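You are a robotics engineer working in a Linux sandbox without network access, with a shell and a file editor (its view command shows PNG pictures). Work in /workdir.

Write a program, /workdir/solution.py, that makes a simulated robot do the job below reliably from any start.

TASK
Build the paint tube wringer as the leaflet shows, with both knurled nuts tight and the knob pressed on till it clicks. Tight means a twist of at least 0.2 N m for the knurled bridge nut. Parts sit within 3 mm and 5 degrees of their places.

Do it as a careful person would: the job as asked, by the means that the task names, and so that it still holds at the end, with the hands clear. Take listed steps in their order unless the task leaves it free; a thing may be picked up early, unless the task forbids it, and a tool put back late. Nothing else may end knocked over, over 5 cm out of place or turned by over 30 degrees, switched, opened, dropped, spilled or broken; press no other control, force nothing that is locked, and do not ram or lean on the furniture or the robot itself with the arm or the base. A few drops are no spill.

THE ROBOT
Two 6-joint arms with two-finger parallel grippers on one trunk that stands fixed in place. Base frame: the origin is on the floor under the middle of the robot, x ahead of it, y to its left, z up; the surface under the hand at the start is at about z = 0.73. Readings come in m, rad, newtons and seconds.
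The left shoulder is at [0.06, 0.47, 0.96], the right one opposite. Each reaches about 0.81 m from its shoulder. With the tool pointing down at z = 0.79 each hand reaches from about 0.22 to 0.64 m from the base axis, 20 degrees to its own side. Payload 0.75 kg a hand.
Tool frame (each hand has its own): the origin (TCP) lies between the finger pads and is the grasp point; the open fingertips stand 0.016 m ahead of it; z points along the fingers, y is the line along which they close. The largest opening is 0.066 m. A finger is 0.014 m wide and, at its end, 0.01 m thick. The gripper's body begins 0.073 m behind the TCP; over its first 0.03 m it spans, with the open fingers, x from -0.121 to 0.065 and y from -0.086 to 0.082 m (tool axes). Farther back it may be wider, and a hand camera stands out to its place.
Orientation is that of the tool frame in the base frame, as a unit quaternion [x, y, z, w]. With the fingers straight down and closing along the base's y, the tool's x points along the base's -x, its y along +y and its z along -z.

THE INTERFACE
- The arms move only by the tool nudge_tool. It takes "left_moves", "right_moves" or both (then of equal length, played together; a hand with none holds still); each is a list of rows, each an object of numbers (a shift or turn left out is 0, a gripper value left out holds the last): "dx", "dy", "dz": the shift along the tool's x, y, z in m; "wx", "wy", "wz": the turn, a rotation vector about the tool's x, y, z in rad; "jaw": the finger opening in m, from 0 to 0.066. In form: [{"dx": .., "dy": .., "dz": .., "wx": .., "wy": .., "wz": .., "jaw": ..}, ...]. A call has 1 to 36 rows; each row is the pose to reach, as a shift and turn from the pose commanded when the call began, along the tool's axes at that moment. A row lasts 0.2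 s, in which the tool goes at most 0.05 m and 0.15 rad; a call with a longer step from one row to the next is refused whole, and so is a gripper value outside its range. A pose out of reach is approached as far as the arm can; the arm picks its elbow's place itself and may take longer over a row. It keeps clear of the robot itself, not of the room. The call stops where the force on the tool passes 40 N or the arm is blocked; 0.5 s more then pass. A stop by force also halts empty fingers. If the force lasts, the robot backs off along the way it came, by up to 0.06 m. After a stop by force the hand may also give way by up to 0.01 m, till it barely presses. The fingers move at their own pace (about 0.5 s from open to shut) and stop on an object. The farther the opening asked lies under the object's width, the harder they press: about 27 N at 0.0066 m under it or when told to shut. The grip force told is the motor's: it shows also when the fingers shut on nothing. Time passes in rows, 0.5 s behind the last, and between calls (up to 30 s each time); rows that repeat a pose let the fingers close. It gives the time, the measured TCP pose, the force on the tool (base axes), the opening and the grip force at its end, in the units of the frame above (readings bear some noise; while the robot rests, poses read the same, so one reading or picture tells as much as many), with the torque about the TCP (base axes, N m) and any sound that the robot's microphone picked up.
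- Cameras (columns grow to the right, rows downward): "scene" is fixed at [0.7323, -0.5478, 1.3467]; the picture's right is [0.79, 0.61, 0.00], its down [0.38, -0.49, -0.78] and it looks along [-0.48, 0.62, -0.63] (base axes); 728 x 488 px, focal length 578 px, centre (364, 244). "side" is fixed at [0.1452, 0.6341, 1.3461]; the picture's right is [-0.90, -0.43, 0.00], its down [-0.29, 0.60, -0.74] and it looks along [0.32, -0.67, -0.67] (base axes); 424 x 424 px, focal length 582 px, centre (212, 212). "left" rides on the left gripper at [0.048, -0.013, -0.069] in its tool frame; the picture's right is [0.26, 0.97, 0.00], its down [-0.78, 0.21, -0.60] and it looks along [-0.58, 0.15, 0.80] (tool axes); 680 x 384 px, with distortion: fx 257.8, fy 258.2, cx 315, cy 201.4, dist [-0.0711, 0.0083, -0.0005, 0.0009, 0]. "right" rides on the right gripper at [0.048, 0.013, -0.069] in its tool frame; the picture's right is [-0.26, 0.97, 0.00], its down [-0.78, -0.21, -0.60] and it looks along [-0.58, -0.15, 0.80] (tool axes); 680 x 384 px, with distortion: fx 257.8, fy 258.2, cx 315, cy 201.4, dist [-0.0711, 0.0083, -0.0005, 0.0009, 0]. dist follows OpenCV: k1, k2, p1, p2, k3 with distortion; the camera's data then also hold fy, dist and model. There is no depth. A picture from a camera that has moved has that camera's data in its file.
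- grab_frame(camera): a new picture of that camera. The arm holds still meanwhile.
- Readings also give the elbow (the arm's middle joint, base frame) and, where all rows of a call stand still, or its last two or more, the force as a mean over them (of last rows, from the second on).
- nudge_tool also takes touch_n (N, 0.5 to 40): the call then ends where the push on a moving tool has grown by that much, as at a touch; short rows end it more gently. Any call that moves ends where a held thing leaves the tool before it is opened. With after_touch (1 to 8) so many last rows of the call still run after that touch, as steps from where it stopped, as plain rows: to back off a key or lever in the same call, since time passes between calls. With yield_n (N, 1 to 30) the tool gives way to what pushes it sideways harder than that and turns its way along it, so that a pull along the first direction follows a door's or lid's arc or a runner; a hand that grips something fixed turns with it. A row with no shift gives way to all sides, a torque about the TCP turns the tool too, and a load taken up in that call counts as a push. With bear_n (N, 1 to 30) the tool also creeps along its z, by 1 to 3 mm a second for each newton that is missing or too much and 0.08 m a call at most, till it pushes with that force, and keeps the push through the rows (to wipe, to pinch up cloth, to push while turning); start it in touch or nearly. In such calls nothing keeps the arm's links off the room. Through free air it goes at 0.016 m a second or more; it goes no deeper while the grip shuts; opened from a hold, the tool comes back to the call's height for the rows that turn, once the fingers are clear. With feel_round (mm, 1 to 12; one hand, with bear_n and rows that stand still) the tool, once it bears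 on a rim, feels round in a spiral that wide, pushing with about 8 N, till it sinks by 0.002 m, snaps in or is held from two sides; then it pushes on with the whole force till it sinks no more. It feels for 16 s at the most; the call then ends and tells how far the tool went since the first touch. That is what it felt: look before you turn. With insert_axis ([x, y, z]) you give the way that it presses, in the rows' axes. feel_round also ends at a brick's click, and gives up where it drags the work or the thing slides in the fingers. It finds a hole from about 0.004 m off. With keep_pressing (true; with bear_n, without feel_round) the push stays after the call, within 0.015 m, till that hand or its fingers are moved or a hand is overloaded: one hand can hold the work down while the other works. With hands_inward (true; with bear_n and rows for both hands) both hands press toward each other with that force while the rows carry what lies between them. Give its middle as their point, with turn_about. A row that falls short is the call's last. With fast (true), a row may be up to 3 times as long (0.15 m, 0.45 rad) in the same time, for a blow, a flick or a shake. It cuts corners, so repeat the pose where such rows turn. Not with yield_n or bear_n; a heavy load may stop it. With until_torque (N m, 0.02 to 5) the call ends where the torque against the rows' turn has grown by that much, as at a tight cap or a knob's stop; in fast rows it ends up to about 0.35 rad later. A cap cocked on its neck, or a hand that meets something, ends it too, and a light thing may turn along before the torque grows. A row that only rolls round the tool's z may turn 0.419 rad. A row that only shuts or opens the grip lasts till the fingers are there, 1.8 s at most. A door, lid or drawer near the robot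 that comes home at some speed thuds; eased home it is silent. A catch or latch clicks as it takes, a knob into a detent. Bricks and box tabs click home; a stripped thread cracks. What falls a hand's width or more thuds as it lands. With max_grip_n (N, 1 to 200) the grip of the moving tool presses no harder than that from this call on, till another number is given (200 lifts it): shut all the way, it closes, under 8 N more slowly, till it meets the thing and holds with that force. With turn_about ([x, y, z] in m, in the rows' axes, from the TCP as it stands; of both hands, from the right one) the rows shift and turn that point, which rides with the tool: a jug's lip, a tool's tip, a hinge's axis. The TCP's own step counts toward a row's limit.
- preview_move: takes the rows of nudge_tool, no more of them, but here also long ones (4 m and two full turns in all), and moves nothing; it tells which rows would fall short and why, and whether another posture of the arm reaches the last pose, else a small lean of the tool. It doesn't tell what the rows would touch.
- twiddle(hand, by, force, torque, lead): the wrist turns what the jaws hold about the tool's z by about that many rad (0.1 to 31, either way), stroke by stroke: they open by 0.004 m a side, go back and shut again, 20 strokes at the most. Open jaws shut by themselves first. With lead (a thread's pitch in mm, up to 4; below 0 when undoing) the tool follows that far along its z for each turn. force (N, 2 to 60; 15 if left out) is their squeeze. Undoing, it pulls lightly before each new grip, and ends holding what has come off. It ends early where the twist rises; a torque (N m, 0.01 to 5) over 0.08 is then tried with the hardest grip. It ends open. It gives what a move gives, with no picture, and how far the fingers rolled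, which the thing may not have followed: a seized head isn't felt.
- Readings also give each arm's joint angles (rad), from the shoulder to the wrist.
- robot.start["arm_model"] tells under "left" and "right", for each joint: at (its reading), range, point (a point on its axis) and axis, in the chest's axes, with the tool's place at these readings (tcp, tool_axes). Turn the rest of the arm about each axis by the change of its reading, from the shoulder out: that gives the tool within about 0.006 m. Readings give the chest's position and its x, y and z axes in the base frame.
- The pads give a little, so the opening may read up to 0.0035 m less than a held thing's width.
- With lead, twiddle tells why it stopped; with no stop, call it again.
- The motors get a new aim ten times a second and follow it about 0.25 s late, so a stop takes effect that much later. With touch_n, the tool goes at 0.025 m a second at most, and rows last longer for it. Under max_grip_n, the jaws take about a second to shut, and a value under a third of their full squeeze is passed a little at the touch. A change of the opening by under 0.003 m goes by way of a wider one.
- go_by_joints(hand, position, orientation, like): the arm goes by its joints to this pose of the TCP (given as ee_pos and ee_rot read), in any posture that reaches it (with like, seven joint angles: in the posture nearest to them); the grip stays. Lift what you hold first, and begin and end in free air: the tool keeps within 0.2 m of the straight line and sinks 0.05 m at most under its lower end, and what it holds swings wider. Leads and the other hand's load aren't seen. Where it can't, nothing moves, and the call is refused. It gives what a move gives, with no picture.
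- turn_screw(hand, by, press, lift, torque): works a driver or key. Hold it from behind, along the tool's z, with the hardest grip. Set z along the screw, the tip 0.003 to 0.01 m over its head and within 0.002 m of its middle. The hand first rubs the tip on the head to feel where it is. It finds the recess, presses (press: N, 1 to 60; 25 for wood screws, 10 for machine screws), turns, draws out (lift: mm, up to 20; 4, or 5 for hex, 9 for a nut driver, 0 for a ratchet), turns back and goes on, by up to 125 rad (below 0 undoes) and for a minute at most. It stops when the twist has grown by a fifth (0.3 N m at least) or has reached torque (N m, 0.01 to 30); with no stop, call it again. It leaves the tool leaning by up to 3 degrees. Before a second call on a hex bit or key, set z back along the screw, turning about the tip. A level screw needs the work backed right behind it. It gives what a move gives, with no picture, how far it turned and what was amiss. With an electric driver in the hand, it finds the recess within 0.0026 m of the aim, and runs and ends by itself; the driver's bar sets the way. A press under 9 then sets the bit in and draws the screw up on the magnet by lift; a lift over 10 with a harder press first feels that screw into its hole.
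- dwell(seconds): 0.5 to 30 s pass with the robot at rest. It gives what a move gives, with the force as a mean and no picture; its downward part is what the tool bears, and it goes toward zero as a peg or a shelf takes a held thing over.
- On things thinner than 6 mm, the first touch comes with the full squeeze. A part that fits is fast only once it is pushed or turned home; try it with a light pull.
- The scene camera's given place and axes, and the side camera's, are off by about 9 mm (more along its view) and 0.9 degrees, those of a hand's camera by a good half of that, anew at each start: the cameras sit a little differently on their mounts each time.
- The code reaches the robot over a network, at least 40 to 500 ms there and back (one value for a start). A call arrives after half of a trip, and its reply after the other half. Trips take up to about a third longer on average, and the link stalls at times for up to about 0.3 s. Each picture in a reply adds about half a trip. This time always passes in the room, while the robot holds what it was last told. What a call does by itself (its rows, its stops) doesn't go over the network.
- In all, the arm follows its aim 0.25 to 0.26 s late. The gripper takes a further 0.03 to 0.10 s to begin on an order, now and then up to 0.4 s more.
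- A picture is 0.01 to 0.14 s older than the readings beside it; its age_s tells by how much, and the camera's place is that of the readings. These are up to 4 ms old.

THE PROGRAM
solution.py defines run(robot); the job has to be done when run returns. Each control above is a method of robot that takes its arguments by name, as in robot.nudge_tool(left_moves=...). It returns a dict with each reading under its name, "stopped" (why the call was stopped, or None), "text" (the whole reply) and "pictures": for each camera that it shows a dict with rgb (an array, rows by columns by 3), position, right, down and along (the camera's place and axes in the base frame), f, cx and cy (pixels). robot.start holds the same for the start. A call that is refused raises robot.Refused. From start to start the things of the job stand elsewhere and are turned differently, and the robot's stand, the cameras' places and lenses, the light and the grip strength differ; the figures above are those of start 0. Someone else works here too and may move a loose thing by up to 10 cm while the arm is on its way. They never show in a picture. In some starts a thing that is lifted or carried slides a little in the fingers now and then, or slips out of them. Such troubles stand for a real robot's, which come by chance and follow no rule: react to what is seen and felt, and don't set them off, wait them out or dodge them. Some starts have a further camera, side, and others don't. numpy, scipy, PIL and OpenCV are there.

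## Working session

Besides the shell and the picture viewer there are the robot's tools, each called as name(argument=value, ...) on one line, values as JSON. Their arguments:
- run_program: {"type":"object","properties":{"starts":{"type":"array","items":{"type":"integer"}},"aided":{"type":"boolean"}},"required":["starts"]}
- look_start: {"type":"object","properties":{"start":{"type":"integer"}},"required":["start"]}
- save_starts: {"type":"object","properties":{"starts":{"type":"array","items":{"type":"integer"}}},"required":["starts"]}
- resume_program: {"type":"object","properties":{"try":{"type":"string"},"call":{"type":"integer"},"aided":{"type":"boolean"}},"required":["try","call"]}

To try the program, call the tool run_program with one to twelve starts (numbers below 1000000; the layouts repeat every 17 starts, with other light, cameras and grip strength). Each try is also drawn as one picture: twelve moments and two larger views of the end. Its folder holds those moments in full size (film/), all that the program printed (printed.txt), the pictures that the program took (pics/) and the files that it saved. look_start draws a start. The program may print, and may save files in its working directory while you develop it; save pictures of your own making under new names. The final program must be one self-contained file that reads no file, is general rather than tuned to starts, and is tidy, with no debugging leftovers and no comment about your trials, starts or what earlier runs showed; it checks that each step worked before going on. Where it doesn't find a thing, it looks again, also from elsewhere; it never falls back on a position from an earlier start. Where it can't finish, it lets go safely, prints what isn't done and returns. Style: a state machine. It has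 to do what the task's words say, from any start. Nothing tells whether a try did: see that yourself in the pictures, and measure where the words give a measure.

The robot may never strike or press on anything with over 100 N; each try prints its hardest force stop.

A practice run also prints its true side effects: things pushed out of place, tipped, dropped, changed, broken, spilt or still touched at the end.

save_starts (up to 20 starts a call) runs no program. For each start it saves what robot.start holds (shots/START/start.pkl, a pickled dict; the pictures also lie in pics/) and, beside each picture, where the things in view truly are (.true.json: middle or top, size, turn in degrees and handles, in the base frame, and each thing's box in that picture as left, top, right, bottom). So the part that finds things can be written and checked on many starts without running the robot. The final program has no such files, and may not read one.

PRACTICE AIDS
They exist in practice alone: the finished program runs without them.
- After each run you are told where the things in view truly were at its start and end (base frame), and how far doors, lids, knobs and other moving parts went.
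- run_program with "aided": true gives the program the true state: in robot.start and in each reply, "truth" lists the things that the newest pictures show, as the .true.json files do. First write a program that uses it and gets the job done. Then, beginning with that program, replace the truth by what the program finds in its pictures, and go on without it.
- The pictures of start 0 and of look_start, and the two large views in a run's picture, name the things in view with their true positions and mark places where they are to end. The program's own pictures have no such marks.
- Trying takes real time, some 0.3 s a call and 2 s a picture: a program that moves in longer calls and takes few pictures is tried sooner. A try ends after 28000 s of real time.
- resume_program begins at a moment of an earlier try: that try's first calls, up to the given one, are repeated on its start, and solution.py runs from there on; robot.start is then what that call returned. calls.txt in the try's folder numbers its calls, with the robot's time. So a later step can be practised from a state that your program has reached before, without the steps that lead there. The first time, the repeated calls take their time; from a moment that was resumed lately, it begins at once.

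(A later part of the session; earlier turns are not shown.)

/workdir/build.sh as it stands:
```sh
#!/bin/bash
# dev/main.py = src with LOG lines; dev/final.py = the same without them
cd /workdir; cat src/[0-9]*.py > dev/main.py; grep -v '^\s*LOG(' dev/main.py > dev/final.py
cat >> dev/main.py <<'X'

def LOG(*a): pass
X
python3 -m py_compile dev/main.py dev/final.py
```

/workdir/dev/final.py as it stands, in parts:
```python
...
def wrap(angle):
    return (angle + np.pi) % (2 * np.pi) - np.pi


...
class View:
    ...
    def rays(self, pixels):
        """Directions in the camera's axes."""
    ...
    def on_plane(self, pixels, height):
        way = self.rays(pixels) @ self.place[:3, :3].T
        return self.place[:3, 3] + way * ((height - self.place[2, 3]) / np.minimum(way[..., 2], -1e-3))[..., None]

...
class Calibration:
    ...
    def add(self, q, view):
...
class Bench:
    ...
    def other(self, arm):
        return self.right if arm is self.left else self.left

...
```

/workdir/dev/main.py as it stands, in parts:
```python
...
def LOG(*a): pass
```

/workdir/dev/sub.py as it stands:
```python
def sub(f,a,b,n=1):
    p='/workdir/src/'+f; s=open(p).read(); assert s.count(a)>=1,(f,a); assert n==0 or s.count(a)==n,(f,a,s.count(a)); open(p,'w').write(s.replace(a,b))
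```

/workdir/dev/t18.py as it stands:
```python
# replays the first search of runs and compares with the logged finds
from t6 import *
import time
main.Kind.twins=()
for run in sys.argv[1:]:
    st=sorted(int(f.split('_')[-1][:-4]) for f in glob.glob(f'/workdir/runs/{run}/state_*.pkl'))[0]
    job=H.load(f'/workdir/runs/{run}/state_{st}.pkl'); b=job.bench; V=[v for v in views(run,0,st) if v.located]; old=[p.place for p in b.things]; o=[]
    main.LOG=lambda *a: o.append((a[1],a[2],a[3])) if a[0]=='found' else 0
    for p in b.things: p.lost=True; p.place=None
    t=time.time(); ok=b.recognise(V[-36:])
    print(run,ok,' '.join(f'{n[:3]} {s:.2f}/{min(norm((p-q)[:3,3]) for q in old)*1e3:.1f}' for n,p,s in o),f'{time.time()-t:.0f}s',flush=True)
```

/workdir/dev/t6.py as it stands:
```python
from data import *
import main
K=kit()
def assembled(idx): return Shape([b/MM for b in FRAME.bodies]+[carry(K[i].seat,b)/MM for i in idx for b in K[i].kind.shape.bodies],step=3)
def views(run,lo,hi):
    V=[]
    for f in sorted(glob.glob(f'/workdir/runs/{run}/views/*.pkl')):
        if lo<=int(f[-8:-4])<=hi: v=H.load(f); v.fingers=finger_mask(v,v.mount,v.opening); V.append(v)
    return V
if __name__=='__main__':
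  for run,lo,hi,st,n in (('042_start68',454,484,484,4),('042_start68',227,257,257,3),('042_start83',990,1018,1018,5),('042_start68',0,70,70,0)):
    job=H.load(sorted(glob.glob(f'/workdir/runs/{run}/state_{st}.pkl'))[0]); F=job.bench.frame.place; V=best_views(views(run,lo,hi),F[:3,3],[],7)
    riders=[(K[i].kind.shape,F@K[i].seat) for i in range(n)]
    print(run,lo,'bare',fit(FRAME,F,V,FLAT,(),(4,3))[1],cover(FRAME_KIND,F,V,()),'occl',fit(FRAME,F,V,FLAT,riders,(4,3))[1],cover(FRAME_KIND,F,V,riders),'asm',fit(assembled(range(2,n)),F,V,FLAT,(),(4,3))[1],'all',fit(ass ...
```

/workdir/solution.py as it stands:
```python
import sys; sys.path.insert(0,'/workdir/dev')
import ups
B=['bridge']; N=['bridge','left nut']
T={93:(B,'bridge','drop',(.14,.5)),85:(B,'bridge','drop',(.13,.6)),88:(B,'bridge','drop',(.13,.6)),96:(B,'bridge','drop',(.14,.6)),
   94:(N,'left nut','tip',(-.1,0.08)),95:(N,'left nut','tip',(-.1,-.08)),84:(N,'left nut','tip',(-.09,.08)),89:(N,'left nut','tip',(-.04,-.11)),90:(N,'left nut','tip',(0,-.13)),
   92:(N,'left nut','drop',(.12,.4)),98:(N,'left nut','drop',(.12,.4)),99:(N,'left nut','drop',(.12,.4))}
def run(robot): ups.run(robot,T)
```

```bash
cd /workdir; cat src/40_search.py; sed -n 90,152p src/25_shapes.py
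```

```text
# ---------------------------------------------------------------------------------------------- finding parts

FLAT = np.array([4 * MM, 4 * MM, 1e-6, 1e-6, 1e-6, 0.05])
LOOSE = np.array([6 * MM, 6 * MM, 5 * MM, 0.25, 0.25, 0.25])
SEARCH_CELL = 0.003
SEARCH_AREA = np.stack(np.meshgrid(np.arange(-0.2, 0.19, SEARCH_CELL), np.arange(-0.43, 0.4, SEARCH_CELL), [0.008], indexing="ij"), -1)[:, :, 0]
LEDGES = np.array([80, 15, 40, 62]) * MM


def floor_at(points):
    return np.where((np.abs(np.asarray(points)[..., :2]) < MAT_HALF).all(-1), 0.0, TABLE)


def in_sight(view, points, others):
    seen = view.shows(points)
    for shape, place in others:
        seen[seen] = ~shape.hides(place, view.place[:3, 3], points[seen])
    return seen


def cover(kind, place, views, others):
    """The share of the part's place that has the part's colour."""
    points = carry(place, kind.inside)
    seen = [hit for view in views for hit in view.tinted(kind.tint, points)[in_sight(view, points, others)]]
    return np.mean(seen) if len(seen) > 3 else 0.0


def best_views(views, spot, others, count):
    """The views that show this spot best."""
    points = spot + np.r_[ring(0.015, 0.0, 8), [[0, 0, 0.005]]]
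    worth = np.array([in_sight(view, points, others).mean() ** 2 / norm(view.place[:3, 3] - spot) for view in views])
    return [views[i] for i in np.argsort(-worth)[:count] if worth[i] > 0]


def colour_map(tint, views, others, level):
    """Over the table: the share of the views that see this colour there, just above a level."""
    points = SEARCH_AREA.reshape(-1, 3) + level * EZ
    votes, looks = np.zeros((2, len(points)), np.float32)
    for view in views:
        seen = unit(view.place[:3, 3] - points)[:, 2] > 0.4
        seen[seen] = in_sight(view, points[seen], others)
        votes[seen] += view.tinted(tint, points[seen])
        looks += seen
    return ((votes + 0.1) / (looks + 0.3)).reshape(SEARCH_AREA.shape[:2])


def guesses(kind, views, others, count, level):
    """For each patch of the part's colour and about its size, the ways the part might lie there."""
    share, matches = colour_map(kind.tint, views, others, level), []
    half = int(kind.shape.radius / SEARCH_CELL) + 5
    for rot in kind.rests:
        outline = ((kind.shape.bodies[0] - kind.centre) @ rot.T)[:, 1::-1] / SEARCH_CELL + half
        inside = cv2.fillConvexPoly(np.zeros((2 * half + 1,) * 2, np.float32), cv2.convexHull(outline.round().astype(np.int32)), 1)
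        around = grow(inside, 9) - inside
        matches.append(cv2.filter2D(share, -1, inside / inside.sum() - around / around.sum()))
    matches = np.array(matches)
    best = matches.max(0)
    peaks = np.argwhere((best >= cv2.dilate(best, np.ones((11, 11)))) & (best > 0.1))
    for i, j in sorted(peaks, key=lambda peak: -best[tuple(peak)])[:count]:
        near = np.s_[max(i - 3, 0):i + 4, max(j - 3, 0):j + 4]
        spots = [(match[near].max(), SEARCH_AREA[near].reshape(-1, 3)[match[near].argmax()]) for match in matches]
        yield [kind.lying(rot, spot, level or floor_at(spot)) for rot, (match, spot) in zip(kind.rests, spots) if match > 0.65 * best[i, j]]


def rate(kind, guess, views, others, spread, spans, least_cover=0.0):
    """The fitted pose, and from 0 to 1 how well edges and colour agree with it."""
    place, score = fit(kind.shape, guess, views, spread, others, spans)
    corners = carry(place, kind.shape.corners)
    sunk = max(0.0, (floor_at(corners) - corners[:, 2]).max() - 2 * MM)
    return place, score * np.sqrt(max(least_cover, cover(kind, place, views, others))) - 30 * sunk


def identify(kind, starts, views, others):
    """The pose that best explains the pictures, from these first guesses. A plain way of lying is preferred."""
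    views = best_views(views, carry(starts[0], kind.centre), others, 7)
    spread = FLAT * 2 if kind.stands else LOOSE

    def top(found):
        return sorted(found, key=lambda item: -item[1])

    tries = top(rate(kind, start, views[:3], others, spread, (12, 8, 5)) for start in starts)
    place, score = top(rate(kind, place, views, others, spread, (8, 5, 3)) for place, _ in tries[:4])[0]
    if kind.twins:
        fits = [rate(kind, place @ twin, views, others, spread, (4, 3)) for twin in [np.eye(4), *kind.twins]]
        place, score = most_telling(kind.shape, fits, views, others)
    spot = carry(place, kind.centre)
    for upright in kind.uprights(place):
        if angle_between(place[:3, :3] @ upright, EZ) < 0.25:
            rest = kind.lying(swing(place[:3, :3] @ upright, EZ) @ place[:3, :3], spot, floor_at(spot))
            rest, rest_score = rate(kind, rest, views, others, FLAT, (4, 3))
            if rest_score > 0.88 * score:
                return kind.squared(rest), max(score, rest_score)
    return kind.squared(place), score


def sighted(kind, place, views, others):
    """From 0 to 1: whether the pictures show the place as well as two full views would."""
    return min(1.0, sum(in_sight(view, carry(place, kind.inside), others).mean() for view in views) / 2)


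def search(kind, views, others, count, hints, possible):
    """Up to count possible poses of parts of this kind, with their scores, the surest first.
    It tries the hinted poses, then the table, then the frame's ledges."""
    found = []
    levels, least = ([0.0], 0.17) if kind.stands else ([0.0, *LEDGES], 0.25)
    for starts in chain(hints, *(guesses(kind, views, others, 2 if level else count + 3, level) for level in levels)):
        place, score = identify(kind, starts, views, others)
        found = sorted(found + [(place, score * sighted(kind, place, views, others))], key=lambda item: -item[1])
        LOG("  candidates", *[x for item in found[:3] for x in item])
        found = [(place, score) for k, (place, score) in enumerate(found)
                 if score > least and possible(place) and all(norm(place[:3, 3] - better[:3, 3]) > 0.015 for better, _ in found[:k])]
        if sum(score > 0.5 for _, score in found) >= count:
            break
    return found[:count]


        return carry(place, self.points[index]), self.tangents[index] @ place[:3, :3].T, (one != other)[index]


COLOUR_MIX = np.array([[1, 1, 1], [2.5, -2.5, 0], [1, 1, -2]]).T / 3
CLEAR_EDGE, CHANCE_MATCH = 0.06, 0.25


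def edge_peaks(view, points, tangents, span):
    """For each model point: its pixel, the direction across its edge, and the colour steps along that line."""
    pixels = view.project(points)
    along = unit(view.project(points + 0.1 * MM * tangents) - pixels)
    across = along[:, ::-1] * [-1, 1]
    steps = np.arange(-span - 1, span + 1.01, 0.5)
    probe = pixels[:, None, None] + steps[:, None, None] * across[:, None, None] + np.c_[[-1.2, 0, 1.2]] * along[:, None, None]
    colours = sample(view.soft, probe).mean(2)
    change = norm((colours[:, 2:] - colours[:, :-2]) @ COLOUR_MIX) / (colours.mean((1, 2))[:, None] + 25)
    a, b, c = change[:, :-2], change[:, 1:-1], change[:, 2:]
    offsets = steps[2:-2] + 0.25 * np.clip((a - c) / np.minimum(a - 2 * b + c, -1e-9), -1, 1)
    strength = np.where((b > a) & (b >= c), b ** 2 / (b ** 2 + CLEAR_EDGE ** 2), 0)
    return pixels, across, offsets, strength * (0.5 + 0.5 * b / (change.max(1, keepdims=True) + 1e-9))


def fit(shape, guess, views, spread, others=(), spans=(8, 4, 3)):
    """Moves the shape onto the pictures' edges. The spread (six deviations in the outer axes, or their
    covariance) tells how far from the guess it may be. Gives the pose and a score from 0 to 1."""
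    spread = np.asarray(spread, float)
    trust = np.linalg.inv(np.diag(spread ** 2) if spread.ndim == 1 else spread)
    place, score = guess, 0.0
    for span in spans:
        slopes, offsets, strengths = [], [], []
        for view in views:
            points, tangents, _ = shape.edges(place, view, others)
            if len(points):
                pixels, across, offset, strength = edge_peaks(view, points, tangents, span)
                slope = np.stack([((view.project(points + 1e-5 * e) - pixels) * across).sum(1) for e in np.eye(3)], 1) / 1e-5
                slopes.append(np.c_[slope, np.cross(points - place[:3, 3], slope)])
                offsets.append(offset)
                strengths.append(strength)
        if sum(map(len, slopes)) < 12:
            return place, 0.0
        slope, offset, strength = map(np.concatenate, (slopes, offsets, strengths))
        step, away = np.zeros(6), gap(place, guess)
        for width in np.geomspace(span / 2.5, max(0.6, span / 7), 7):
            miss = offset - (slope @ step)[:, None]
            belief = strength * np.exp(-(miss / width) ** 2 / 2)
            belief /= belief.sum(1, keepdims=True) + 0.15
            weight = 0.5 / max(1, width) ** 2
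            step += np.linalg.solve(weight * slope.T @ (slope * belief.sum(1)[:, None]) + trust,
                                    weight * slope.T @ (belief * miss).sum(1) - trust @ (away + step))
        place = stepped(place, step)
        score = (strength * np.exp(-(offset - (slope @ step)[:, None]) ** 2 / 2)).max(1).mean()
    return place, score


def best_of(fits):
    return max(fits, key=lambda found: found[1])


def most_telling(shape, fits, views, others):
    """The fit that explains the most edges beyond those that would match by chance."""
    return max(fits, key=lambda found: (found[1] - CHANCE_MATCH) * sum(len(shape.edges(found[0], view, others)[0]) for view in views))
```

```bash
cd /workdir; grep -n "found\|STAGE\|Upset\|upset" runs/050_start93/printed.txt | cut -c1-200 | head -40; cd dev; (time python3 t18.py 049_start142 049_start143 049_start144 049_start145 049_start146 049_start147 > /tmp/a.txt 2>&1 &) ; time python3 t18.py 049_start149 049_start151 049_start154 049_start155 049_start162 049_start163; sleep 20; cat /tmp/a.txt
```

```text
049_start149 True fra 0.62/0.0 ste 0.67/0.0 bra 0.72/0.0 bri 0.66/0.0 lef 0.74/0.0 rig 0.71/0.0 kno 0.62/0.0 57s
049_start151 True fra 0.61/0.0 ste 0.63/0.0 bra 0.65/0.0 bri 0.72/0.0 lef 0.76/0.0 rig 0.75/0.0 kno 0.50/0.0 77s
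049_start154 True fra 0.62/0.0 ste 0.69/0.0 bra 0.72/0.0 bri 0.74/0.0 lef 0.73/0.0 rig 0.71/0.0 kno 0.70/0.0 57s
049_start155 True fra 0.60/0.0 ste 0.66/0.0 bra 0.63/0.0 bri 0.79/0.0 lef 0.77/0.0 rig 0.73/0.0 kno 0.59/0.0 61s
049_start162 True fra 0.61/0.0 ste 0.70/0.0 bra 0.66/0.4 bri 0.61/0.0 lef 0.69/0.1 rig 0.67/0.0 kno 0.54/0.0 59s
049_start163 True fra 0.64/0.0 ste 0.70/0.0 bra 0.72/0.0 bri 0.61/0.0 lef 0.80/0.0 rig 0.64/0.0 kno 0.37/0.0 108s
049_start142 True fra 0.65/0.0 ste 0.70/0.1 bra 0.73/0.0 bri 0.75/0.0 lef 0.76/0.0 rig 0.73/0.0 kno 0.66/0.0 57s
049_start143 True fra 0.62/0.0 ste 0.71/0.0 bra 0.69/0.0 bri 0.59/0.0 lef 0.69/0.0 rig 0.66/0.0 kno 0.64/0.0 52s
049_start144 True fra 0.65/0.0 ste 0.67/0.0 bra 0.70/0.0 bri 0.63/0.0 lef 0.77/0.0 rig 0.72/0.0 kno 0.67/0.0 57s
049_start145 True fra 0.61/0.0 ste 0.69/0.0 bra 0.66/0.0 bri 0.63/0.0 lef 0.72/0.0 rig 0.70/0.0 kno 0.52/0.0 51s
049_start146 True fra 0.63/0.0 ste 0.68/0.0 bra 0.70/0.0 bri 0.61/0.0 lef 0.76/0.0 rig 0.66/0.0 kno 0.38/0.0 119s
049_start147 True fra 0.63/0.0 ste 0.73/0.0 bra 0.67/0.0 bri 0.57/0.0 lef 0.73/0.0 rig 0.71/0.0 kno 0.53/0.0 62s
real	6m43.521s
user	6m35.024s
sys	0m0.897s

real	7m3.898s
user	6m51.969s
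sys	0m0.869s
```

```bash
cd /workdir/dev; cat pl.py; sed -n 150,260p ../src/50_planning.py
```

```text
from data import *
import time
SEATS={'steel':pose(ALONG_SHAFT,[.02,0,.038]),'brass':pose(ALONG_SHAFT,[.02,0,.059]),'bridge':pose(None,[.027,0,.074]),'nutL':pose(None,[.037,.04,.0893]),'nutR':pose(None,[.037,-.04,.0893]),'knob':pose(ALONG_SHAFT,[.02,-.048,.038])}
def world(s):
    T=true_things(s); m=np.array([t for t in layouts.things(s%17) if 'mat' in t['name']][0]['centre']); m[2]=.738
    L,R=H.load('/workdir/dev/arms.pkl')
    for a in (L,R): a.model.base_guess=pose(None,-m); a.model._set(np.zeros(18)); a.touch_up=np.eye(4)
    P={}
    for n,c,t in T:
        tilt=np.radians(t['tilt']); tr=turn([tilt,0,0])
        if n=='black bridge': r=rot_z(np.radians(t['yaw']+90))@rot_y(tilt); P['bridge']=(BRIDGE_KIND,pose(r,c-r@[0,0,.0005]))
        if n=='cream knob': P['knob']=(KNOB_KIND,KNOB_KIND.squared(pose(tr,c-tr@[0,0,.011]+[0,0,.001*(tilt>0)])))
        if 'nut' in n: P['nut1' if 'nut1' not in P else 'nut2']=(NUT_KIND,NUT_KIND.squared(pose(tr,c-tr@[0,0,.007])))
    P['steel']=(STEEL_KIND,pose(ALONG_SHAFT,[-.06,.175,.0145])); P['brass']=(BRASS_KIND,pose(ALONG_SHAFT,[.04,.175,.0145]))
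    return L,R,P,[(ROBOT_SLAB,pose(None,-m)),(FIXTURES,np.eye(4))],m
def simulate(L,R,P,fixed,F=np.eye(4)):
    o=''; ks=sorted(['nut1','nut2'],key=lambda k:-P[k][1][1,3]); cost=[0]
    main.LOG=lambda *a: cost.__setitem__(0,a[1])
    lean=lambda t:np.degrees(angle_between(t[:3,2],-EZ))
    for name,seat in (('steel','steel'),('brass','brass'),('bridge','bridge'),(ks[0],'nutL'),(ks[1],'nutR'),('knob','knob')):
        kind,place=P[name]; T=Terrain(fixed+[(FRAME,F)]+[(k.shape,p) for n,(k,p) in P.items() if n!=name])
        K=[p.seat for p in kit()]; S={'steel':K[0],'brass':K[1],'bridge':K[2],'nutL':K[3],'nutR':K[4],'knob':shifted(K[5],[0,-.003,0])}[seat]
        puts=turning_choices([L,R],S,T) if kind is NUT_KIND else choices([L,R],kind,kind.fine_grips,S,T,-EY if name=='knob' else EZ)
        o+=f' |{seat[:4]}'
        for k in range(4):
            pk,put=plan([L,R],kind,place,puts,T)
            if pk is None: o+=' NONE'; break
            o+=f' {cost[0]:.1f}'*(k==0)+f' {pk.arm.side[0]}{lean(pk.tool):.0f}'+'r'*pk.grip.rough
            if put is not None: o+=f'>{lean(put.tool):.0f}'+(f'a{len(put.arc)}' if kind is NUT_KIND else ''); break
            _,place=relay([L,R],kind,place,[Choice(0,pk.arm,pk.grip,pk.tool)],puts,T)
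            o+=f'({place[0,3]*1e3:.0f},{place[1,3]*1e3:.0f})'
        P[name]=(kind,F@S)
    return o
if __name__=='__main__':
  import main
  for s in eval(sys.argv[1]) if len(sys.argv)>1 else range(17):
    L,R,P,fixed,m=world(s); t0=time.time()
    print(f'{s:2d}',simulate(L,R,P,fixed),f'{time.time()-t0:.0f}s',flush=True)
            arc.pop(0)
        if len(arc) > 6:
            tool = seat @ pose(rot_z(arc[0])) @ grip.tool
            found[arm, grip] = Choice(100 / len(arc) - 2.5 - grip.cost / 2, arm, grip, tool)
            found[arm, grip].arc = np.array(arc)
    return found


def free_spots(kind, place, terrain):
    """The poses on the bare mat in which a part may be put down for a while."""
    for rest in kind.next_rests(place):
        for x in np.arange(-0.14, 0.141, 0.035):
            for y in np.arange(-0.225, 0.226, 0.0375):
                spot = kind.lying(rest, np.array([x, y]))
                outline = np.concatenate([carry(end, np.r_[kind.shape.points, kind.inside]) for end in (spot, kind.at_rest(spot))])
                if (np.abs(outline[:, :2]) < MAT_HALF - 0.008).all() and terrain.rise(outline * [1, 1, 0] + 1e-4, 0.012, True) <= 0:
                    yield spot


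def cheapest(found, count):
    """Of each arm's choices, the few that cost least."""
    found = sorted(found, key=lambda choice: choice.total)
    return [choice for k, choice in enumerate(found) if sum(other.arm is choice.arm for other in found[:k]) < count]


def onward_cost(arms, kind, place, lasts, terrain, limit):
    """What it takes to go on from a pose on the mat: at best one of the last choices, else one more detour."""
    cost = DETOUR_COST * (2 - place[2, 2]) + 30 * norm(place[:2, 3] - ROOMY_SPOT)
    if kind.overturned(place) and cost < limit:
        picks = (choose(arm, grip, place @ kind.turns, terrain) for grip in kind.righting_grips(place) for arm in arms)
        cost += DETOUR_COST * all(pick.cost > DETOUR_COST / 2 for pick in picks)
    for last in lasts:
        if last.total < min(limit, cost):
            cost = min(cost, last.total + choose(last.arm, last.grip, place @ kind.turns, terrain).cost)
    return cost


def relay(arms, kind, place, firsts, puts, terrain, limit=np.inf):
    """The best way to lay a part down so that it can go on from there: the pick, and the pose to let it go in, at need just above the mat."""
    best, lasts = (None, None), cheapest(puts.values(), 6)
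    for spot in sorted(free_spots(kind, place, terrain), key=lambda spot: norm(spot[:2, 3] - ROOMY_SPOT)) if firsts else ():
        base = RELAY_COST + 3 * (norm(spot[:2, 3] - place[:2, 3]) + norm(spot[:2, 3]))
        base += onward_cost(arms, kind, kind.at_rest(spot), lasts, terrain, limit - base - min(first.total for first in firsts))
        for height, first in product(RELEASE_HEIGHTS, firsts):
            cost = base + first.total + FALL_COST * height
            if cost < limit:
                put = choose(first.arm, first.grip, raised(spot, height) @ kind.turns, terrain, EZ)
                if cost + put.cost < limit:
                    limit, best = cost + put.cost, (first, put.tool @ inverse(put.grip.tool))
    LOG("relay", limit)
    return best


def plan(arms, kind, place, puts, terrain):
    """How to bring a part to one of the puts: the pick, and the put unless the part has to be laid down first."""
    picks = choices(arms, kind, kind.fine_grips, place, terrain)
    direct = [(picks[key].cost + put.total, picks[key], put) for key, put in puts.items() if key in picks]
    cost, pick, put = min(direct, key=lambda option: option[0], default=(np.inf, None, None))
    if cost > RELAY_COST + min(put.total for put in puts.values()) + 1:
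        picks.update(choices(arms, kind, [grip for grip in kind.grips if grip.rough], place, terrain))
        firsts = cheapest(picks.values(), 10) + cheapest([picks[key] for key in product(arms, kind.righting_grips(place)) if key in picks], 4)
        first, _ = relay(arms, kind, place, firsts, puts, terrain, cost)
        if first is not None:
            pick, put = first, None
    LOG("plan", cost, pick and pick.arm.side, pick and pick.tool, put and put.tool)
    return pick, put
```

```bash
cd /workdir/dev; (python3 pl.py "range(0,17,2)" > /tmp/a.txt 2>&1 &) ; time python3 pl.py "range(1,17,2)"; sleep 30; cat /tmp/a.txt
```

```text
 1  |stee 0.7 l0>10 |bras 0.7 l10>10 |brid 1.3 r23>24 |nutL 1.5 l5>5a25 |nutR 4.5 r30>30a17 |knob inf l15(-105,38) r35>55 49s
 3  |stee 0.3 l10>0 |bras 0.1 l0>0 |brid 6.0 l15>20 |nutL 0.5 l20>20a40 |nutR 1.6 r20>20a27 |knob 1.2 r35>55 37s
 5  |stee 0.3 l10>0 |bras 0.1 l0>0 |brid 1.7 l5>10 |nutL -0.1 l5>5a42 |nutR 1.0 l20>20a41 |knob 1.2 r4>55 24s
 7  |stee 5.0 l0(-105,75) r0>10 |bras 6.0 l0(-105,75) r0>0 |brid 1.6 r6>10 |nutL inf r20r(105,-75) r25>25a19 |nutR 0.0 r44>0a42 |knob 1.1 r35>55 53s
 9  |stee 0.1 l0>0 |bras 0.1 l0>0 |brid inf r31r(-70,-111) l6>10 |nutL 1.1 l15>15a43 |nutR 2.5 l30>30a24 |knob 4.2 r40>56 23s
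11  |stee 4.0 l10>31 |bras 5.7 l20>28 |brid 2.4 r16>18 |nutL 5.7 l35>35a14 |nutR 5.3 r30>30a16 |knob 1.2 r35>55 15s
13  |stee 0.1 l0>0 |bras 0.1 l0>0 |brid 5.2 r24>20 |nutL 10.9 r30(-105,0) l5>5a42 |nutR 4.5 r0(-105,-112) l0>0a41 |knob 1.1 r35>55 67s
15  |stee 3.1 l10>22 |bras 2.4 l10>14 |brid 2.7 r16>18 |nutL 5.4 r30>30a14 |nutR 2.2 r15>15a22 |knob 1.2 r4>55 24s
 0  |stee 0.2 l0>0 |bras 0.2 l0>0 |brid 0.7 r16>18 |nutL 0.0 l5>5a41 |nutR 2.7 r20>20a21 |knob 1.6 r35>55 31s
 2  |stee 0.6 l0>10 |bras 0.9 l10>10 |brid 6.2 r10(-105,-114) l10>13 |nutL 2.1 l10>10a22 |nutR 4.8 l35>35a16 |knob 6.1 r45>45 27s
 4  |stee 0.1 l0>0 |bras 0.1 l0>0 |brid 6.2 l16>18 |nutL 0.5 l20>20a43 |nutR 2.7 l30>30a24 |knob 1.2 r35>55 29s
 6  |stee 0.7 l0>10 |bras 0.7 l10>10 |brid 1.2 r22>24 |nutL 1.5 l5>5a25 |nutR 4.1 r30>30a17 |knob 1.2 r35>55 19s
 8  |stee 0.3 l10>0 |bras 0.1 l0>0 |brid 3.2 l23>24 |nutL 0.1 l10>10a41 |nutR 0.7 l5>5a41 |knob 1.2 r35>55 35s
10  |stee 0.1 l0>0 |bras 0.1 l0>0 |brid 1.4 l23>24 |nutL inf l12r(-35,-112) l5>5a41 |nutR inf r5(-140,-188) l0>0a41 |knob 4.2 r40>56 55s
12  |stee 0.1 l0>0 |bras 0.1 l0>0 |brid inf r34r(-104,-74) l6>10 |nutL -0.0 l0>0a42 |nutR 3.3 l30>30a20 |knob 1.1 r35>55 33s
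14  |stee 0.7 l0>10 |bras 0.7 l10>10 |brid 1.9 r16>18 |nutL 2.1 l15>15a23 |nutR inf l27r(-105,38) r30>30a17 |knob 1.1 r35>55 38s
real	4m53.495s
user	4m49.059s
sys	0m0.472s
```

```bash
cd /workdir; sed -n 290,345p src/60_bench.py; grep -n "" runs/050_start93/printed.txt | cut -c1-160 | grep -v "candidates" | sed -n 1,70p
```

```text
        False if it holds on, as a nut in its thread does: a harder pull would drag the frame."""
        if self.is_in(part):
            arm, start, way = part.arm, part.arm.tool, self.frame.place[:3, :3] @ part.way_in
            arm.relax()
            for distance in np.arange(DRAW_STEP, part.entry - self.misfit(part)[0] + 12 * MM, DRAW_STEP):
                goal = arm.pulled_in(shifted(start, distance * way))
                arm.move(goal, speed=0.004, free=False)
                LOG("draw", distance * 1e3, (goal - arm.tool)[:3, 3] @ way * 1e3, arm.force)
                if (goal - arm.tool)[:3, 3] @ way > HELD_BACK:
                    arm.relax()
                    return False
        return True

    def let_go(self, part):
        arm = part.arm
        part.place = arm.tool @ part.held
        arm.relax()
        arm.set_jaws(min(OPEN, part.width + RELEASE))
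        part.arm = None
        tool = arm.tool
        arm.move(backed(tool, 0.012), backed(tool, HOVER), speed=0.01)

    def lay_down(self, part, puts):
        """Puts the held part on the mat where a hand can best take it on to one of the puts."""
        arm = part.arm
        hold = Choice(0.0, arm, Grip(inverse(part.held), part.width, part.width + RELEASE), arm.tool)
        _, spot = relay(self.arms, part.kind, part.place, [hold], puts, Terrain(self.solids(), self.mishaps))
        LOG("lay", part.name, spot)
        if spot is None:
            raise Trouble(f"there is no room to lay the {part.name} down")
        self.travel(arm, arm.pulled_in(raised(spot, LIFT) @ inverse(part.held)))
        self.measure_load(part, arm.look())
        for above in (0.012, 0.004, 0.0):
            arm.move(raised(spot, above) @ inverse(part.held), speed=0.006, free=above > 0)
        LOG("laid", gap(arm.tool @ part.held, spot), arm.force)
        self.let_go(part)
        part.place = part.kind.at_rest(shifted(spot, (part.place - spot)[:3, 3]))
        if part.kind.overturned(spot):
            self.relocate(part, arm)

    def fetch(self, part, puts):
        """Gets the part into a hand that can fit it, and gives that hand's choice among the puts."""
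        if not puts:
            raise Trouble(f"no hand reaches the place of the {part.name}")
        for _ in range(8):
            pick, put = plan(self.arms, part.kind, part.place, puts, self.terrain(part))
            if pick is None:
                raise Trouble(f"no hand can take the {part.name}")
            if self.pick(part, pick):
                if put is not None:
                    return put
                self.lay_down(part, puts)
        raise Trouble(f"could not get hold of the {part.name}")


1:Trouble: the bridge left the fingers
2:Trouble: stopped in row 4 (right hand): the held thing left the tool; the commanded pose is now the measured one
3:The wringer is built.
4:93 bridge drop calls 309 troubles 2
```

```bash
cd /workdir; ./build.sh; cp dev/final.py solution.py; wc solution.py; grep -n "LOG\|open(\|pickle\|import " solution.py; python3 - <<'X'
import ast,re
s=open('/workdir/solution.py').read(); t=ast.parse(s)
names=set()
for n in ast.walk(t):
    if isinstance(n,(ast.FunctionDef,ast.ClassDef)): names.add(n.name)
for n in t.body:
    if isinstance(n,ast.Assign):
        for x in ast.walk(n):
            if isinstance(x,ast.Name) and isinstance(x.ctx,ast.Store): names.add(x.id)
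    if isinstance(n,(ast.Import,ast.ImportFrom)):
        for a in n.names: names.add(a.asname or a.name)
print([n for n in names if len(re.findall(r'\b'+re.escape(n)+r'\b',s))<2])
for f in ast.walk(t):
    if isinstance(f,ast.FunctionDef):
        st={x.id for x in ast.walk(f) if isinstance(x,ast.Name) and isinstance(x.ctx,ast.Store)}|{a.arg for a in f.args.args}
        ld={x.id for x in ast.walk(f) if isinstance(x,ast.Name) and isinstance(x.ctx,ast.Load)}
        u=st-ld-{'_','self'}
        if u: print(f.name,u)
print(max(map(len,s.splitlines())))
X
```

```text
  2048  13110 103729 solution.py
7:from contextlib import suppress
8:from functools import cached_property, partial
9:from itertools import chain, product
11:import cv2
12:import numpy as np
13:from scipy.optimize import least_squares
14:from scipy.spatial import ConvexHull
15:from scipy.spatial.transform import Rotation
['wrap', 'on_plane']
recognise {'score'}
155
```

```bash
cd /workdir; grep -n -A6 "def wrap\|def on_plane" src/*.py; grep -n -B3 -A32 "def recognise" src/60_bench.py; grep -ln "wrap(\|on_plane(" dev/*.py | head -20
```

```text
src/10_geometry.py:108:def wrap(angle):
src/10_geometry.py-109-    return (angle + np.pi) % (2 * np.pi) - np.pi
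src/10_geometry.py-110-
src/10_geometry.py-111-
--
src/20_camera.py:98:    def on_plane(self, pixels, height):
src/20_camera.py-99-        way = self.rays(pixels) @ self.place[:3, :3].T
src/20_camera.py-100-        return self.place[:3, 3] + way * ((height - self.place[2, 3]) / np.minimum(way[..., 2], -1e-3))[..., None]
src/20_camera.py-101-
src/20_camera.py-102-    def shows(self, points, margin=2):
src/20_camera.py-103-        """Which of the points lie in the picture, clear of the hand's own fingers."""
src/20_camera.py-104-        points = np.asarray(points, float)
179-        return (carry(inverse(self.slab), place[:3, 3])[0] > ROBOT_FRONT
180-                and terrain.rise(carry(place, kind.shape.points), 4 * MM, grazing=True) > -8 * MM)
181-
182:    def recognise(self, views):
183-        """Searches the pictures for the things that are lost. True if none is left."""
184-        for part in self.things:
185-            if part.lost and (part is self.frame or not self.frame.lost):
186-                alike = [other for other in self.things if other.lost and other.kind is part.kind]
187-                hints = [hint for other in alike for hint in self.hints(other)]
188-                possible = partial(self.could_lie, part.kind, Terrain(self.solids()))
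189-                for other, (place, score) in zip(alike, search(part.kind, views, self.solids(), len(alike), hints, possible)):
190-                    self.put(other, place)
191-                    LOG("found", other.name, place, score)
192-        return not any(part.lost for part in self.things)
193-
194-    def find_lost(self, views=()):
195-        """Searches these pictures, then looks all over the table, again and again from other sides."""
196-        views, twists = list(views), [0, 45, -45]
197-        while not (views and self.recognise(views[-36:])):
198-            if not twists:
199-                raise Trouble("cannot find the " + " and the ".join(part.name for part in self.things if part.lost))
200-            twist = twists.pop(0)
201-            views += [view for arm in sorted(self.arms, key=lambda arm: arm in self.parked) for view in self.sweep(arm, twist=twist)]
202-
203-    def relocate(self, part, arm):
204-        """Finds a thing that is no longer where it was: first close by, then all over the table."""
205-        part.lost = True
206-        self.find_lost(self.views_from(arm, [(part.place[:3, 3] * [1, 1, 0], 0.25, yaw) for yaw in (-70, 0, 70)]))
207-
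208-    def measure(self, part, view, spread=AT_REST, spans=(10, 6, 3)):
209-        """Corrects a lying part's pose from a close picture. Gives the match, or zero if it is not there."""
210-        place, score = rate(part.kind, part.place, [view], self.solids(part), spread, spans, least_cover=0.4)
211-        LOG("measure", part.name, gap(place, part.place), score)
212-        if score < 0.25:
213-            return 0.0
214-        part.place = place
dev/e_tq.py
dev/e_tq2.py
dev/final.py
dev/go.py
dev/harness.py
dev/main.py
dev/tq.py
dev/tq2.py
dev/ups.py
```

```bash
cd /workdir/dev; python3 - <<'X'
from sub import sub
sub('10_geometry.py','''def wrap(angle):
    return (angle + np.pi) % (2 * np.pi) - np.pi


''','')
sub('20_camera.py','''    def on_plane(self, pixels, height):
        way = self.rays(pixels) @ self.place[:3, :3].T
        return self.place[:3, 3] + way * ((height - self.place[2, 3]) / np.minimum(way[..., 2], -1e-3))[..., None]

''','')
sub('60_bench.py','for other, (place, score) in zip(alike','for other, (place, _) in zip(alike')
sub('60_bench.py','LOG("found", other.name, place, score)','LOG("found", other.name, place, _)')
X
cd ..; sed -i 's/^def LOG(\*a): pass$/def LOG(*a): pass\ndef wrap(a): return (a+np.pi)%(2*np.pi)-np.pi/' build.sh; ./build.sh; cp dev/final.py solution.py; python3 - <<'X'
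import ast,re
s=open('/workdir/solution.py').read(); t=ast.parse(s)
names=set()
for n in ast.walk(t):
    if isinstance(n,(ast.FunctionDef,ast.ClassDef)): names.add(n.name)
for n in t.body:
    if isinstance(n,ast.Assign):
        for x in ast.walk(n):
            if isinstance(x,ast.Name) and isinstance(x.ctx,ast.Store): names.add(x.id)
used={x.id for x in ast.walk(t) if isinstance(x,ast.Name) and isinstance(x.ctx,ast.Load)}|{x.attr for x in ast.walk(t) if isinstance(x,ast.Attribute) and isinstance(x.ctx,ast.Load)}
print([n for n in names if n not in used])
print({x.attr for x in ast.walk(t) if isinstance(x,ast.Attribute) and isinstance(x.ctx,ast.Store)}-used)
X
cat solution.py | sed -n 1,30p; grep -n "#" solution.py | head -40
```

```text
['__init__']
{'force'}
"""Builds the paint tube wringer: rollers, bridge, two nuts, knob.

All places are kept in the work mat's frame: the origin is the middle of the mat's top face, x points away
from the robot, y to its left, z up. The mat's printed grid tells where a hand camera truly is; from that
each arm is calibrated, and the parts are measured by fitting their shapes to the edges in the pictures.
"""
from contextlib import suppress
from functools import cached_property, partial
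from itertools import chain, product

import cv2
import numpy as np
from scipy.optimize import least_squares
from scipy.spatial import ConvexHull
from scipy.spatial.transform import Rotation

# ---------------------------------------------------------------------------------------------- geometry

EX, EY, EZ = np.eye(3)
MM = 0.001
DOWN = np.diag([-1.0, 1.0, -1.0])


class Trouble(Exception):
    """A step did not work."""


def pose(rot=None, pos=None):
    out = np.eye(4)
    if rot is not None:
17:# ---------------------------------------------------------------------------------------------- geometry
108:# ---------------------------------------------------------------------------------------------- pictures
394:# ---------------------------------------------------------------------------------------------- shapes
546:# ---------------------------------------------------------------------------------------------- the kit
592:# ---------------------------------------------------------------------------------------------- arms
880:# ---------------------------------------------------------------------------------------------- grips
1030:# ---------------------------------------------------------------------------------------------- finding parts
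1145:# ---------------------------------------------------------------------------------------------- room to move
1358:# ---------------------------------------------------------------------------------------------- handling
1444:    # ------------------------------------------------------------------ going about
1513:    # ------------------------------------------------------------------ looking
1608:    # ------------------------------------------------------------------ taking and leaving
1694:# ---------------------------------------------------------------------------------------------- the job
1741:    # ------------------------------------------------------------------ states
1872:    # ------------------------------------------------------------------ putting parts in
1971:    # ------------------------------------------------------------------ nuts
```

```bash
cd /workdir; grep -n "force" src/*.py
```

```text
src/30_arm.py:110:        self.force = np.array(reply.get(self.side + "_mean force", reply[self.side + "_contact_force"]))
src/60_bench.py:274:        LOG("at grip", part.name, gap(arm.tool, tool), arm.force)
src/60_bench.py:297:                LOG("draw", distance * 1e3, (goal - arm.tool)[:3, 3] @ way * 1e3, arm.force)
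src/60_bench.py:324:        LOG("laid", gap(arm.tool @ part.held, spot), arm.force)
src/70_job.py:143:                LOG("press", aim * 1e3, self.offset(knob, seat) * 1e3, knob.arm.force)
src/70_job.py:226:            LOG("slide", aim * 1e3, offset * 1e3, arm.force)
```

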